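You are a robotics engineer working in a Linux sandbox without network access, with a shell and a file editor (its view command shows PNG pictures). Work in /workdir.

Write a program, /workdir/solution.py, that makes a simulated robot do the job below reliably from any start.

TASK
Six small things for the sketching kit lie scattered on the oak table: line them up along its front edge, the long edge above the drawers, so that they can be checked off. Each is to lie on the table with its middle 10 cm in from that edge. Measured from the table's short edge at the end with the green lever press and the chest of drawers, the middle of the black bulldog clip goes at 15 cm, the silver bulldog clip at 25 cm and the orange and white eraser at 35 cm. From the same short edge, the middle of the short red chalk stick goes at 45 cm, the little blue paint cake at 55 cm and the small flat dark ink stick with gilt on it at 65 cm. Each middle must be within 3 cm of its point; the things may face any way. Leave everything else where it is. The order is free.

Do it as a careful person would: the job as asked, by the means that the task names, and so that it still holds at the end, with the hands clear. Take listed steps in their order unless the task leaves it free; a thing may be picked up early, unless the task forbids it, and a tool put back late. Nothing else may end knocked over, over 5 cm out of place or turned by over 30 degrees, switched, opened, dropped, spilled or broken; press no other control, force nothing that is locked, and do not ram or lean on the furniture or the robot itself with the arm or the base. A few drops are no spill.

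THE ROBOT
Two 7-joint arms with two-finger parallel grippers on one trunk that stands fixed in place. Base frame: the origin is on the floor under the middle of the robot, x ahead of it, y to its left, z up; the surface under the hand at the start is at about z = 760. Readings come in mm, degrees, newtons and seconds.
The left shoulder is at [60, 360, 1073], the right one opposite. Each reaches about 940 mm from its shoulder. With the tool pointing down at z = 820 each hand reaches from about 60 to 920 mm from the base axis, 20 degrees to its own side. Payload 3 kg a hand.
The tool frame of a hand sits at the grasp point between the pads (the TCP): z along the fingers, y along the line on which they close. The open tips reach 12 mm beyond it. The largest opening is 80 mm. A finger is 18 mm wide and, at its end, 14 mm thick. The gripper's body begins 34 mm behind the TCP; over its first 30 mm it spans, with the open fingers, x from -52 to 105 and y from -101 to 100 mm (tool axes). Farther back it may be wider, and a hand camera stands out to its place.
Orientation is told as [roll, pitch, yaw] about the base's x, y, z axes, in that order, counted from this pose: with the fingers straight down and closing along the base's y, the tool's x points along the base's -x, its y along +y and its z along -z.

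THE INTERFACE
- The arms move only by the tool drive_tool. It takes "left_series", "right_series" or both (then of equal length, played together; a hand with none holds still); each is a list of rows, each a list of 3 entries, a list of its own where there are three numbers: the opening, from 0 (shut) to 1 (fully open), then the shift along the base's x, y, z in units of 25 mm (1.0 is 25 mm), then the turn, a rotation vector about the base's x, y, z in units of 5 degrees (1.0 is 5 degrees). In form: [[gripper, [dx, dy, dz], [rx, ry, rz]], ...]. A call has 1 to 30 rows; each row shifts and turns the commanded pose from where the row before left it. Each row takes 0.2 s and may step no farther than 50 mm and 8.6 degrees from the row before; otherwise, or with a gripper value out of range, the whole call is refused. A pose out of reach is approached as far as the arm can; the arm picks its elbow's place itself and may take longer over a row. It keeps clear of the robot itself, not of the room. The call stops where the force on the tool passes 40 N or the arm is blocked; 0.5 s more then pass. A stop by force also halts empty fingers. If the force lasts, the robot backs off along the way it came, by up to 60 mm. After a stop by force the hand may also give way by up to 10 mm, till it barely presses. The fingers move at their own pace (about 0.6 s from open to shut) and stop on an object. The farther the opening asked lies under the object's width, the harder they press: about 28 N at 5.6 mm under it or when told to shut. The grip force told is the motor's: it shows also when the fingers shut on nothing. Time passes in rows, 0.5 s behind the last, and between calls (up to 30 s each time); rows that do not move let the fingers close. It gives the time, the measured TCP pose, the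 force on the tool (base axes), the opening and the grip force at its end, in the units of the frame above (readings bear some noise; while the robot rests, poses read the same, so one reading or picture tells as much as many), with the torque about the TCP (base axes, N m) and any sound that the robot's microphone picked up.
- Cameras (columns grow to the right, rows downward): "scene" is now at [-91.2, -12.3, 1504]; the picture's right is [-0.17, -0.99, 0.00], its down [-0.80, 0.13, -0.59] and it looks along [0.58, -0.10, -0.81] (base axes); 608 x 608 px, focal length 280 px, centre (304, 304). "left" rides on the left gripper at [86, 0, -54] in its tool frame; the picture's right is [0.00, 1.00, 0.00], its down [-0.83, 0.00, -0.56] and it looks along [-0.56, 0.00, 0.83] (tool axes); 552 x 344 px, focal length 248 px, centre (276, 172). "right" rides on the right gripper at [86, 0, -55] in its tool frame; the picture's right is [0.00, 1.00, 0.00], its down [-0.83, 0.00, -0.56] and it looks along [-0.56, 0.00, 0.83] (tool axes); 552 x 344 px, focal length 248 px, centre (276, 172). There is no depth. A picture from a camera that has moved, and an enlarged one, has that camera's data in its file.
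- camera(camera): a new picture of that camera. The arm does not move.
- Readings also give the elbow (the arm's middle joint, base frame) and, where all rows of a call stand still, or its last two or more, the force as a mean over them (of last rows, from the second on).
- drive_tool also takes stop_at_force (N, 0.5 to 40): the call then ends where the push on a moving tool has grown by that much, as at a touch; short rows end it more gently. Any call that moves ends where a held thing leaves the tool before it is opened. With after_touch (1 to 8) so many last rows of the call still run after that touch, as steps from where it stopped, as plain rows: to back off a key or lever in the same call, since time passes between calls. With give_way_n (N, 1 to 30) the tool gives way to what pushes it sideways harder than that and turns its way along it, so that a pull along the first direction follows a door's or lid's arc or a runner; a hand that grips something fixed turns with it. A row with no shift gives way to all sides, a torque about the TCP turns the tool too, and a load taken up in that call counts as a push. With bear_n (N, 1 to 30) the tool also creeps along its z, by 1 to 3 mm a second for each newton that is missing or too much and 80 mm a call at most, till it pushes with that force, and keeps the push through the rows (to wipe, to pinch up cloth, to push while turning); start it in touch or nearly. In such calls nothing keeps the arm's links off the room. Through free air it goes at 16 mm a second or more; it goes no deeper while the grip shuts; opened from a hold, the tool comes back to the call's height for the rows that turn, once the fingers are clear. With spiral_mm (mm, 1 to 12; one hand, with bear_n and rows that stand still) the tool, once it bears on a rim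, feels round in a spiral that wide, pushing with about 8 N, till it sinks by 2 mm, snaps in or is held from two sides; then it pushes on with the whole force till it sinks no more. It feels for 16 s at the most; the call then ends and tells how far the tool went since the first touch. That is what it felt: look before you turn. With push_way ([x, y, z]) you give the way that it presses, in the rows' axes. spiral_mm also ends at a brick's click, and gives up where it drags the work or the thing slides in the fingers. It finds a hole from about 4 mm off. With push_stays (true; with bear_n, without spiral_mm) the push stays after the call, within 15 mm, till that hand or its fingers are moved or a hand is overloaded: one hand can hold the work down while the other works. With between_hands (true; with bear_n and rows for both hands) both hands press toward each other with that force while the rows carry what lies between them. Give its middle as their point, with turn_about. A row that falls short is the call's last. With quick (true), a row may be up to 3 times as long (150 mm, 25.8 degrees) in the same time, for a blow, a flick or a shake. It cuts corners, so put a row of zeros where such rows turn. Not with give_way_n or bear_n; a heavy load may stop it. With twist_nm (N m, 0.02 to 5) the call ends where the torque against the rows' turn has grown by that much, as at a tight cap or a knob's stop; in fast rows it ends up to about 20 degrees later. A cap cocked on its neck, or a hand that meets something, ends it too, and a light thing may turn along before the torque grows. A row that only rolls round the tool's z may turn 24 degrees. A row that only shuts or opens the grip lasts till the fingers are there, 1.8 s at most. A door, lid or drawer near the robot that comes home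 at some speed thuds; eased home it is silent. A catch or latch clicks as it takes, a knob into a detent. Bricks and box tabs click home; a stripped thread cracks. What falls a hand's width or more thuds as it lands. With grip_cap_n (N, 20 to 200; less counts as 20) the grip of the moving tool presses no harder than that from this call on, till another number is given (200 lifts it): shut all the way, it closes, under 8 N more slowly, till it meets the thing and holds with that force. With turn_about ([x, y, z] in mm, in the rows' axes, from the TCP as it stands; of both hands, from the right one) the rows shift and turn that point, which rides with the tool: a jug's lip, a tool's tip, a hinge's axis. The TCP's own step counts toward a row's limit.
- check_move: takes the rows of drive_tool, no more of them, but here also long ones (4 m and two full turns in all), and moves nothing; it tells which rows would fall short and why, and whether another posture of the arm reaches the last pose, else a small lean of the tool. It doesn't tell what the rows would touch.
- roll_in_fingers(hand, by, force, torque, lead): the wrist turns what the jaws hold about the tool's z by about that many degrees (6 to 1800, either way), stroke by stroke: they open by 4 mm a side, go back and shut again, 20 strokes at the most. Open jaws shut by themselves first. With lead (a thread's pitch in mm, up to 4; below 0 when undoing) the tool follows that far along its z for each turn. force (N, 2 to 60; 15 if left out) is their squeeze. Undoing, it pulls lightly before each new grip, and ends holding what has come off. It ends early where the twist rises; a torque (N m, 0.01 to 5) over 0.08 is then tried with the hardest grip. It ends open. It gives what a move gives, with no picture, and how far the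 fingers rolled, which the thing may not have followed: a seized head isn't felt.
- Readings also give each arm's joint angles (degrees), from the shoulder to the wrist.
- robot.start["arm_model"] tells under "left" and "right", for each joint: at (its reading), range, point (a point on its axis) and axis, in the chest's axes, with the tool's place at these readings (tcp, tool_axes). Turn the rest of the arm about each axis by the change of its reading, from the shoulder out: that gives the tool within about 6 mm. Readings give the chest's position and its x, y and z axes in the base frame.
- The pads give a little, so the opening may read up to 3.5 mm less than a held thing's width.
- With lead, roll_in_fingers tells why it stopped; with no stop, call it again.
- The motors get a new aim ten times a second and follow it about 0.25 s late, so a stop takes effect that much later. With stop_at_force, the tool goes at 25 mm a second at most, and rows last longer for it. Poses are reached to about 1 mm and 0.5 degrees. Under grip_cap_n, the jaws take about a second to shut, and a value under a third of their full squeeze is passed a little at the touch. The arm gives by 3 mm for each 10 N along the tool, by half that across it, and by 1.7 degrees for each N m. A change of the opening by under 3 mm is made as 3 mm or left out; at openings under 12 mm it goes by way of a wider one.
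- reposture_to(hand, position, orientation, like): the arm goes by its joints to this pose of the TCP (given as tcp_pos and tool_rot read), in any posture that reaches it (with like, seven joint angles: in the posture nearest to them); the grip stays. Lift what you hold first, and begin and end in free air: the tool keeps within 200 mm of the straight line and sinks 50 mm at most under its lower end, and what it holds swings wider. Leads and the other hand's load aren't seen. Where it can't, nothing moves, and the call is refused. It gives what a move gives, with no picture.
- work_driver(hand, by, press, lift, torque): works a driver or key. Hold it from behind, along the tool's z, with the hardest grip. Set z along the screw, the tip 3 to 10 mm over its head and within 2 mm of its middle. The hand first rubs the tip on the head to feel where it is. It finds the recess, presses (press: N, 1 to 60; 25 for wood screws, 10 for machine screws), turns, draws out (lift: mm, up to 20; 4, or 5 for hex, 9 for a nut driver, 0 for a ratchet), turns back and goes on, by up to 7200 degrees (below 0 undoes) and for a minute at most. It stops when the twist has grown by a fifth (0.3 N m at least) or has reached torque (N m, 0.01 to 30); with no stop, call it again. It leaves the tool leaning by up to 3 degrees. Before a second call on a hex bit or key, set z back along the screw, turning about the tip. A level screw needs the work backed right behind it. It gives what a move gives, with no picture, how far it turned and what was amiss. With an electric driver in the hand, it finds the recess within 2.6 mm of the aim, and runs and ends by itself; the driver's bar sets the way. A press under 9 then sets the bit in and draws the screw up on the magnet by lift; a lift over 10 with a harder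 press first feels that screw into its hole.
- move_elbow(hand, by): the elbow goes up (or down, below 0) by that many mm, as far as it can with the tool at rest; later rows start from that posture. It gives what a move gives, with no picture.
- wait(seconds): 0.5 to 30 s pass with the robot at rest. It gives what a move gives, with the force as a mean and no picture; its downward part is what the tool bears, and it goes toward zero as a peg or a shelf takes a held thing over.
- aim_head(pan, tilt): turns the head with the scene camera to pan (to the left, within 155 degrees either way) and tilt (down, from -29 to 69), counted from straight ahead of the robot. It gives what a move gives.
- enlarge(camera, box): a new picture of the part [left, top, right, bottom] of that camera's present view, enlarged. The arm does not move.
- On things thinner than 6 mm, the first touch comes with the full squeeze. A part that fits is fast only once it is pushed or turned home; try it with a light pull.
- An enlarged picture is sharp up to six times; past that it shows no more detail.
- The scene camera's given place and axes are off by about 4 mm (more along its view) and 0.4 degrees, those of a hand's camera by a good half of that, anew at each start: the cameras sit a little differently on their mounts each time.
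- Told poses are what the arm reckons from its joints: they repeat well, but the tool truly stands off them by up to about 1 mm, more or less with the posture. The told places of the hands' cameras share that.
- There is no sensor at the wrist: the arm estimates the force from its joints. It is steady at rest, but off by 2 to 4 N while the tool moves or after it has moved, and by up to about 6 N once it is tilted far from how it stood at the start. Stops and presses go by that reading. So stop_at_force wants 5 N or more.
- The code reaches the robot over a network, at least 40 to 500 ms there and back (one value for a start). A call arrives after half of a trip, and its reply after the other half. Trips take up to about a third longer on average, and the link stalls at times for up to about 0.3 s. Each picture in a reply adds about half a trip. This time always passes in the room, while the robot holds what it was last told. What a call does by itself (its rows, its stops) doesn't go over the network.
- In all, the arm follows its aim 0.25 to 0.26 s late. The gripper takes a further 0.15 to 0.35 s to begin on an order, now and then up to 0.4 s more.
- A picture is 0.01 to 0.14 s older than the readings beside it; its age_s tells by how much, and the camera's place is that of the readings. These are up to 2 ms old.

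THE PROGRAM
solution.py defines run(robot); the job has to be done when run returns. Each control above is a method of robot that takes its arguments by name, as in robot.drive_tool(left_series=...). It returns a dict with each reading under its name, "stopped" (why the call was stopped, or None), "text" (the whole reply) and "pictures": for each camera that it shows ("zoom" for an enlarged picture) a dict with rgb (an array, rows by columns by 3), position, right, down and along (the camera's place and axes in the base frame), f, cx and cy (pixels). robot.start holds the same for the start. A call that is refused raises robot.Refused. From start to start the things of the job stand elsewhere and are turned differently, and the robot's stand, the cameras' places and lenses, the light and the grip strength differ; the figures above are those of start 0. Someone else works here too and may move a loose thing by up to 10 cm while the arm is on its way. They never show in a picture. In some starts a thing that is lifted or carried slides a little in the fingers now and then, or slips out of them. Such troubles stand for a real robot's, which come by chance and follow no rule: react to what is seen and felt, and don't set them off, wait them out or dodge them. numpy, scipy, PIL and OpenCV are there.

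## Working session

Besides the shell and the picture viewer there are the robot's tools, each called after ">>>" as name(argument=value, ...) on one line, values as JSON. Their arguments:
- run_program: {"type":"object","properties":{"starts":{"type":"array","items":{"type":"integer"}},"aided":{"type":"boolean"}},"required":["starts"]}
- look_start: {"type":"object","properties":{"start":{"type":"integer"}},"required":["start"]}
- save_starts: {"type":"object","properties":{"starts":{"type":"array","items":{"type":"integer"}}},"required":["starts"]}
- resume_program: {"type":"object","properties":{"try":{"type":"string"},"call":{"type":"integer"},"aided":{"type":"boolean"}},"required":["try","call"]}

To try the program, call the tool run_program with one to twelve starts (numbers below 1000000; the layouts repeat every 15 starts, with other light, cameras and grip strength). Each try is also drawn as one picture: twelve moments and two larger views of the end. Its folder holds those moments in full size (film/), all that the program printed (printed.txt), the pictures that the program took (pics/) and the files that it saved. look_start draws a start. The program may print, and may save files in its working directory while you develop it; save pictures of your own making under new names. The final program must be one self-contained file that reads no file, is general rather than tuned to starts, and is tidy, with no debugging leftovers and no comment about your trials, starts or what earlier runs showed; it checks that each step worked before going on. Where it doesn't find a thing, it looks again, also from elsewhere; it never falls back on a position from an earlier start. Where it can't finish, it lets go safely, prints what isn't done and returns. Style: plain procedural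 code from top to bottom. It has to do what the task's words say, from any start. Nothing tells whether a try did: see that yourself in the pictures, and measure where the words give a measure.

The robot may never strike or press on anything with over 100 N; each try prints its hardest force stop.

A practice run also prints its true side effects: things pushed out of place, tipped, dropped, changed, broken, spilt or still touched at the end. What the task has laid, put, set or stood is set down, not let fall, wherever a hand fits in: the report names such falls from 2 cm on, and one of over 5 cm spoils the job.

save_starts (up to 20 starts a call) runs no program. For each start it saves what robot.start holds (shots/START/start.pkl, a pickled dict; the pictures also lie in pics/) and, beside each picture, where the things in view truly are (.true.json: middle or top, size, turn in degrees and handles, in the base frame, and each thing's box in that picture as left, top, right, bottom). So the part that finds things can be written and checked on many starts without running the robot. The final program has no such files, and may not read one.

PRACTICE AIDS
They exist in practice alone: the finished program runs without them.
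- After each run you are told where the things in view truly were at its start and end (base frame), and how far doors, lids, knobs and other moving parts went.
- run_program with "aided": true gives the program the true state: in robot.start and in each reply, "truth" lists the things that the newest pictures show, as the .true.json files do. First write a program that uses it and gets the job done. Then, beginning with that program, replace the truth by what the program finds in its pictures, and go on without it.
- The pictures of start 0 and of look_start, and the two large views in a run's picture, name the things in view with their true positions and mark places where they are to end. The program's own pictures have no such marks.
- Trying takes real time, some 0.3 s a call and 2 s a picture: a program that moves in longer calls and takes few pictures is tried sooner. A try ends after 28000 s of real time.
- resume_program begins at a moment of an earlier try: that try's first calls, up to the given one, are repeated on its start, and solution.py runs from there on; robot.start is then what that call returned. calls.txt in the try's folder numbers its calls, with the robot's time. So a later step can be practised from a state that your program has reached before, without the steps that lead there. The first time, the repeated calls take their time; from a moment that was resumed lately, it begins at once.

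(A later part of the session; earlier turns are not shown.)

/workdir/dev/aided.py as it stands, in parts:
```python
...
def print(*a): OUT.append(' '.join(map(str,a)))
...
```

```bash
cd /workdir; ls runs | tail -30; cat dev/trace.py; cat dev/brief.py; python3 -m pyflakes dev/full.py 2>&1 | head
```

```text
008_start15
009_start15
010_start15
011_start15
011_start17
012_start18
012_start19
012_start20
012_start21
012_start22
012_start23
012_start24
012_start25
012_start26
012_start27
012_start28
012_start29
013_start15
014_start30
014_start31
014_start32
014_start33
014_start34
014_start35
014_start36
014_start37
014_start38
014_start39
014_start40
014_start41


# ======== tracing (development only)
import pickle as _pickle, builtins as _b, time as _time
_OUT=[]; _PICS=[]; _D=[0]
def _fmt(x):
    if isinstance(x,dict):
        if 'robot' in x or 'rgb' in x: return ''
        return '{'+' '.join(f'{k}={_fmt(v)}' for k,v in x.items() if k!='points')+'}'
    if isinstance(x,np.ndarray): return str(x.round(1).tolist()) if x.size<5 else (str(x[[0,13,-1],:2].round().tolist())+' z'+''.join('%d,'%(v%760) for v in x[::2,2]) if x.shape==(28,3) else '')
    if isinstance(x,Rotation): return str(x.as_euler('xyz',degrees=True).round().tolist())
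    if isinstance(x,(list,tuple)): return '['+' '.join(_fmt(v) for v in x[:3])+']'
    if isinstance(x,(float,np.floating)): return '%.2f'%x
    return str(x)
def _wrap(n,enter=False):
    f=globals()[n]
    def g(*a,**k):
        line='  '*_D[0]+n+' '+' '.join(_fmt(x) for x in a)+' '+(_fmt(k) if k else '')
        if enter: _OUT.append(line)
        _D[0]+=1
        try: r=f(*a,**k)
        finally: _D[0]-=1
        if n in('move','carry') or n=='drive':
            now=a[0]['now']; h=a[1]
            if n=='drive' and _D[0] and not k.get('bear_n') and not k.get('grip_cap_n'): return r
            _OUT.append((line if n!='drive' else '  '*_D[0]+'drive '+_fmt(k))+f" -> {r} at {now[h+'_tcp_pos']} F {now[h+'_wrist_force']} op {now[h+'_opening']}/{now[h+'_grip_force']} t {now['t']} {(now['stopped'] or '')[:90]}")
        elif n=='prepare':
            _PICS.append((a[1],{k:v for k,v in r.items()},{k:v for k,v in a[0]['now'].items() if k not in('pictures','truth','text')},{k:_pickle.loads(_pickle.dumps(v)) for k,v in a[0].items() if k not in('robot','now')})); _OUT.append('  '*_D[0]+f'pic {len(_PICS)-1} {a[1]}')
        else: _OUT.append((line if not enter else '  '*_D[0]+'/'+n)+' -> '+_fmt(r))
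        return r
    globals()[n]=g
for _n in 'carry route move drive prepare table_corner sightings possible_grips way_out in_reach'.split(): _wrap(_n)
for _n in 'work_on search check_row hover slide take put_down feel_table'.split(): _wrap(_n,True)
_run=run; _finish=finish
def finish(job):
    _finish(job)
    _b.print('z %.1f'%job['z'],'corner',_fmt(job.get('corner')),_fmt(job.get('yaw')),_fmt(job['offset']),'tries',[t['tries'] for t in job['things'].values()],'slides',[t['slides'] for t in job['things'].values()],'blocked',[len(t['blocked']) for t in job['things'].values()])
def run(robot):
    try: _run(robot)
    finally:
        open('out.txt','w').write('\n'.join(_OUT)+'\n'); _pickle.dump(_PICS,open('pics.pkl','wb'))
import sys,re
# per work_on: name, what happened
for d in sys.argv[1:]:
    t=open(d+'/out.txt').read(); out=[]
    for blk in re.split(r'\n(?=work_on |check_row)',t)[1:]:
        head=blk.split('\n')[0]
        if head.startswith('check_row'): out.append('|'); continue
        nm=head.split()[1]; ev=''
        if 'search' in blk: ev+='S'
        if 'possible_grips' not in blk: ev+='m'
        elif 'hover' not in blk: ev+='p'
        if '/hover -> False' in blk: ev+='H'
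        if '  slide' in blk: ev+='s'
        if '/take -> False' in blk: ev+='T'
        if 'left the tool' in blk: ev+='L'
        if 'passed its limit' in blk: ev+='F'
        if blk.count('  carry')>1: ev+='2'
        g=re.findall(r'grip_cap_n=20\} -> None at .*? op ([\d.]+)/([\d.]+)',blk)
        sc=re.findall(r'sightings  '+nm+r'.*?-> \[\{score=([\d.]+)',blk)
        out.append(nm[:3]+(':'+ev if ev else '')+('(%s %s)'%(g[0][1].split('.')[0],'/'.join(x[2:] for x in sc[-3:])) if g else ''))
    print(d.split('start')[1],' '.join(out))
python3.13: No module named pyflakes
```

```bash
cd /workdir; grep -n -A8 "^feel_table" runs/014_start30/out.txt | cut -c1-330; echo; grep -n -B6 -A4 "passed its limit" runs/014_start36/out.txt | cut -c1-330; echo; for d in runs/014_* runs/012_*; do grep -A6 "^feel_table" $d/out.txt | grep "step=0.75" | sed 's/.*-> //' | cut -c1-200; done
```

```text
35:feel_table  
36-  move  right [421.9, -300.1, 822.3] [0.0, 0.0, 0.0] 20  -> True at [421.3, -300.5, 821.5] F [-0.3, -0.6, -0.1] op 19.8/0.2 t 33.6 
37-  move  right [421.9, -300.1, 781.3] [0.0, 0.0, 0.0] 20 {step=5 stop_at_force=7} -> True at [422.1, -301.5, 781.6] F [-0.3, 0.6, 0.0] op 19.8/0.1 t 36.2 
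38-  move  right [421.9, -300.1, 760.3] [0.0, 0.0, 0.0] 20 {step=0.75 stop_at_force=5} -> False at [421.7, -300.4, 772.9] F [0.0, 1.5, -0.3] op 19.8/0.1 t 39.9 stopped in row 16 (right hand): the force on the tool passed its limit at 40 N (the readin
39-  move  right [421.7, -300.4, 830.6] [-0.0, -0.0, -0.0] 20 {step=20} -> True at [421.7, -300.7, 830.1] F [0.2, 0.8, -1.6] op 19.8/0.0 t 41.3 
40-/feel_table -> None
41-check_row  
42-  move  right [476.9, -150.1, 910.6] [0.0, 0.0, 0.0]  -> True at [476.7, -149.8, 910.5] F [-1.0, -0.1, 0.4] op 80.0/0.1 t 43.1 
43-  pic 9 right

248-      sightings  ink stick 760.20 [837.8, 248.8] 12  -> [{score=0.73 at=[837.3, 247.8] yaw=180.00}]
249-      move  left [829.0, 243.8, 798.8] [0.0, -20.0, 0.0] 20  -> True at [828.8, 244.3, 799.1] F [-0.2, -0.4, 0.4] op 20.0/0.0 t 235.1 
250-    /hover -> True
251-    drive {grip_cap_n=20} -> None at [828.8, 244.3, 799.2] F [-0.2, -0.5, 0.5] op 0.0/0.1 t 236.6 
252-    move  left [829.0, 243.8, 786.8] [0.0, -20.0, 0.0] 0 {step=2 stop_at_force=6} -> True at [828.6, 243.7, 786.9] F [0.0, -0.3, -0.4] op 0.0/0.1 t 238.8 
253-    move  left [829.0, 243.8, 776.8] [0.0, -20.0, 0.0] 0 {step=0.75 stop_at_force=5} -> False at [828.6, 242.9, 781.9] F [0.0, 0.1, 1.2] op 0.0/0.1 t 241.5 stopped in row 11 (left hand): the force on the tool changed by as much as was asked; the 
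254:    drive {bear_n=5} -> None at [814.4, 233.4, 781.7] F [0.4, -0.2, 0.7] op 0.0/0.6 t 244.6 stopped in row 13 (left hand): the force on the tool passed its limit at 40 N (the reading
255-    move  left [814.4, 233.4, 835.2] [0.0, -20.0, -0.0] 0 {step=20} -> True at [814.3, 233.8, 835.5] F [0.7, 0.7, -0.3] op 0.0/0.1 t 245.9 
256-  /slide -> None
257-/work_on -> None
258-work_on  black bulldog clip False 

False at [421.7, -300.4, 772.9] F [0.0, 1.5, -0.3] op 19.8/0.1 t 39.9 stopped in row 16 (right hand): the force on the tool passed its limit at 40 N (the readin
False at [372.7, -250.2, 772.4] F [-0.1, -0.8, -1.9] op 19.5/0.0 t 40.1 stopped in row 17 (right hand): the force on the tool changed by as much as was asked; the
False at [423.5, -349.2, 772.4] F [-1.2, -0.6, -1.5] op 19.8/0.1 t 39.0 stopped in row 17 (right hand): the force on the tool changed by as much as was asked; the
False at [373.6, -350.8, 772.4] F [-0.5, 0.5, 1.5] op 19.5/0.0 t 38.1 stopped in row 16 (right hand): the force on the tool changed by as much as was asked; the
False at [375.3, -352.8, 772.4] F [0.3, 0.1, 3.8] op 19.7/0.1 t 36.9 stopped in row 15 (right hand): the force on the tool changed by as much as was asked; the
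False at [374.6, -350.1, 772.3] F [-1.2, -0.8, 0.4] op 20.5/0.0 t 38.5 stopped in row 14 (right hand): the force on the tool changed by as much as was asked; the
False at [422.5, -349.9, 772.5] F [0.4, -0.2, 2.0] op 19.6/0.0 t 38.2 stopped in row 15 (right hand): the force on the tool changed by as much as was asked; the
False at [422.1, -348.5, 772.0] F [0.8, 0.5, -1.1] op 20.1/0.1 t 36.9 stopped in row 16 (right hand): the force on the tool changed by as much as was asked; the
False at [375.3, -349.4, 772.4] F [0.4, -0.5, 0.3] op 20.0/0.0 t 41.1 stopped in row 16 (right hand): the force on the tool changed by as much as was asked; the
False at [324.8, -400.4, 772.4] F [-2.3, 1.2, 0.5] op 19.8/0.0 t 45.9 stopped in row 17 (right hand): the force on the tool changed by as much as was asked; the
False at [324.5, -300.1, 772.5] F [0.1, 1.2, 1.6] op 20.4/0.0 t 41.8 stopped in row 16 (right hand): the force on the tool changed by as much as was asked; the
False at [325.6, -348.7, 772.7] F [0.9, 0.7, 1.6] op 20.4/0.0 t 36.7 stopped in row 14 (right hand): the force on the tool changed by as much as was asked; the
False at [377.6, -348.7, 772.4] F [-1.6, 0.4, 0.3] op 20.6/0.2 t 37.4 stopped in row 14 (right hand): the force on the tool changed by as much as was asked; the
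False at [375.4, -347.1, 772.3] F [0.5, -0.9, 0.6] op 20.2/0.2 t 39.8 stopped in row 15 (right hand): the force on the tool changed by as much as was asked; the
False at [375.3, -347.7, 772.3] F [-1.7, -0.1, -1.5] op 20.4/0.1 t 38.1 stopped in row 15 (right hand): the force on the tool changed by as much as was asked; the
False at [424.7, -348.6, 772.3] F [-0.4, -1.0, 0.7] op 19.7/0.0 t 39.9 stopped in row 15 (right hand): the force on the tool changed by as much as was asked; the
False at [423.9, -351.8, 772.3] F [0.1, -2.8, 0.2] op 20.4/0.1 t 41.6 stopped in row 17 (right hand): the force on the tool changed by as much as was asked; the
False at [374.7, -348.2, 772.4] F [0.7, 0.0, 3.0] op 19.7/0.1 t 37.0 stopped in row 17 (right hand): the force on the tool changed by as much as was asked; the
False at [322.1, -400.7, 772.6] F [0.2, -1.9, -0.9] op 19.8/0.1 t 45.7 stopped in row 14 (right hand): the force on the tool changed by as much as was asked; the
False at [323.8, -299.9, 772.5] F [1.2, 1.4, 0.5] op 19.5/0.1 t 44.8 stopped in row 16 (right hand): the force on the tool changed by as much as was asked; the
False at [325.2, -351.8, 772.3] F [1.6, -0.1, 1.4] op 20.3/0.0 t 45.6 stopped in row 16 (right hand): the force on the tool changed by as much as was asked; the
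False at [326.9, -347.4, 772.2] F [0.5, 0.3, 0.6] op 19.9/0.0 t 39.0 stopped in row 14 (right hand): the force on the tool changed by as much as was asked; the
False at [378.2, -349.9, 772.4] F [0.5, -1.3, 0.1] op 20.0/0.2 t 38.9 stopped in row 17 (right hand): the force on the tool changed by as much as was asked; the
False at [373.3, -401.7, 772.0] F [0.1, -0.2, 1.3] op 20.3/0.1 t 40.7 stopped in row 16 (right hand): the force on the tool changed by as much as was asked; the
```

```bash
cd /workdir; for d in runs/014_* runs/012_*; do grep "bear_n" $d/out.txt | sed "s|^|$d |" | cut -c1-260; done; ls runs/014_start36; grep -n -i "force\|limit" runs/014_start36/calls.txt | head -40 | cut -c1-250
```

```text
runs/014_start32     drive {bear_n=5} -> None at [823.9, 220.9, 781.3] F [0.0, 2.6, 4.4] op 0.0/14.3 t 352.7 
runs/014_start36     drive {bear_n=5} -> None at [814.4, 233.4, 781.7] F [0.4, -0.2, 0.7] op 0.0/0.6 t 244.6 stopped in row 13 (left hand): the force on the tool passed its limit at 40 N (the reading
runs/014_start37     drive {bear_n=5} -> None at [801.4, 225.4, 782.5] F [4.1, 1.4, 7.4] op 0.0/1.0 t 244.3 
runs/012_start21     drive {bear_n=5} -> None at [861.3, 207.1, 781.8] F [-2.9, 2.3, 3.6] op 0.0/15.2 t 263.1 
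calls.txt
film
film.png
out.txt
pics
pics.pkl
printed.txt
solution.py
```

```bash
cd /workdir; grep -n "t 244\|244\.6\|row 13" runs/014_start36/calls.txt | cut -c1-900; echo; grep -n "39\.9" runs/014_start30/calls.txt | cut -c1-900; sed -n 1,5p runs/014_start36/calls.txt | cut -c1-400; cat runs/014_start36/printed.txt
```

```text
142:142 244.6 s drive_tool

19:19 39.9 s drive_tool
1 2.8 s drive_tool
2 2.8 s camera
3 5.3 s drive_tool
4 5.3 s camera
5 7.5 s drive_tool
z 760.2 corner [396.7, -449.4] -0.20 {left=[-0.5, 1.0, 2.5] right=[-1.5, -1.5, -2.0]} tries [3, 1, 1, 1, 1, 3] slides [0, 0, 0, 0, 0, 1] blocked [0, 0, 0, 0, 0, 0]
All six things are lined up.
```

```bash
cd /workdir; python3 - <<'E'
import ast,collections
src=open('dev/full.py').read(); t=ast.parse(src)
loads=collections.Counter(n.id for n in ast.walk(t) if isinstance(n,ast.Name) and isinstance(n.ctx,ast.Load))
for n in t.body:
    names=[n.name] if isinstance(n,ast.FunctionDef) else [x.id for x in getattr(n,'targets',[]) if isinstance(x,ast.Name)] if isinstance(n,ast.Assign) else [a.asname or a.name for a in n.names] if isinstance(n,(ast.Import,ast.ImportFrom)) else []
    for x in names:
        if not loads[x]: print('unused top',x)
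    if isinstance(n,ast.FunctionDef):
        st={m.id for m in ast.walk(n) if isinstance(m,ast.Name) and isinstance(m.ctx,ast.Store)}|{a.arg for m in ast.walk(n) if isinstance(m,ast.arguments) for a in m.args}
        ld={m.id for m in ast.walk(n) if isinstance(m,ast.Name) and isinstance(m.ctx,ast.Load)}
        if st-ld-{'_'}: print(n.name,st-ld-{'_'})
print(max(map(len,src.split('\n'))))
E
grep -n "open(\|truth\|pickle\|print" dev/full.py; cp dev/full.py solution.py; cp dev/full.py dev/full_v3.py; md5sum solution.py
```

```text
pixel_heights {'level'}
unused top run
123
131:def footprint(job, name):
588:            covered = footprint(job, other)
662:    covered, shut_hand, (length, _, height) = footprint(job, name), underside(0, 0), size(name)
685:    covered = [(cKDTree(footprint(job, other)), size(other)[2]) for other in others]
767:        return np.all(np.abs(turned(footprint(job, other) - spot, -job["yaw"])) < [42, 56], axis=1).any()
893:            print("The table's corner was not found.")
895:        print("The robot refused a call:", refusal)
898:    print("Not lined up: " + ", ".join(undone) + "." if undone else "All six things are lined up.")
57bbe17c43a6bbb7dbe1b20b466787c0  solution.py
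```

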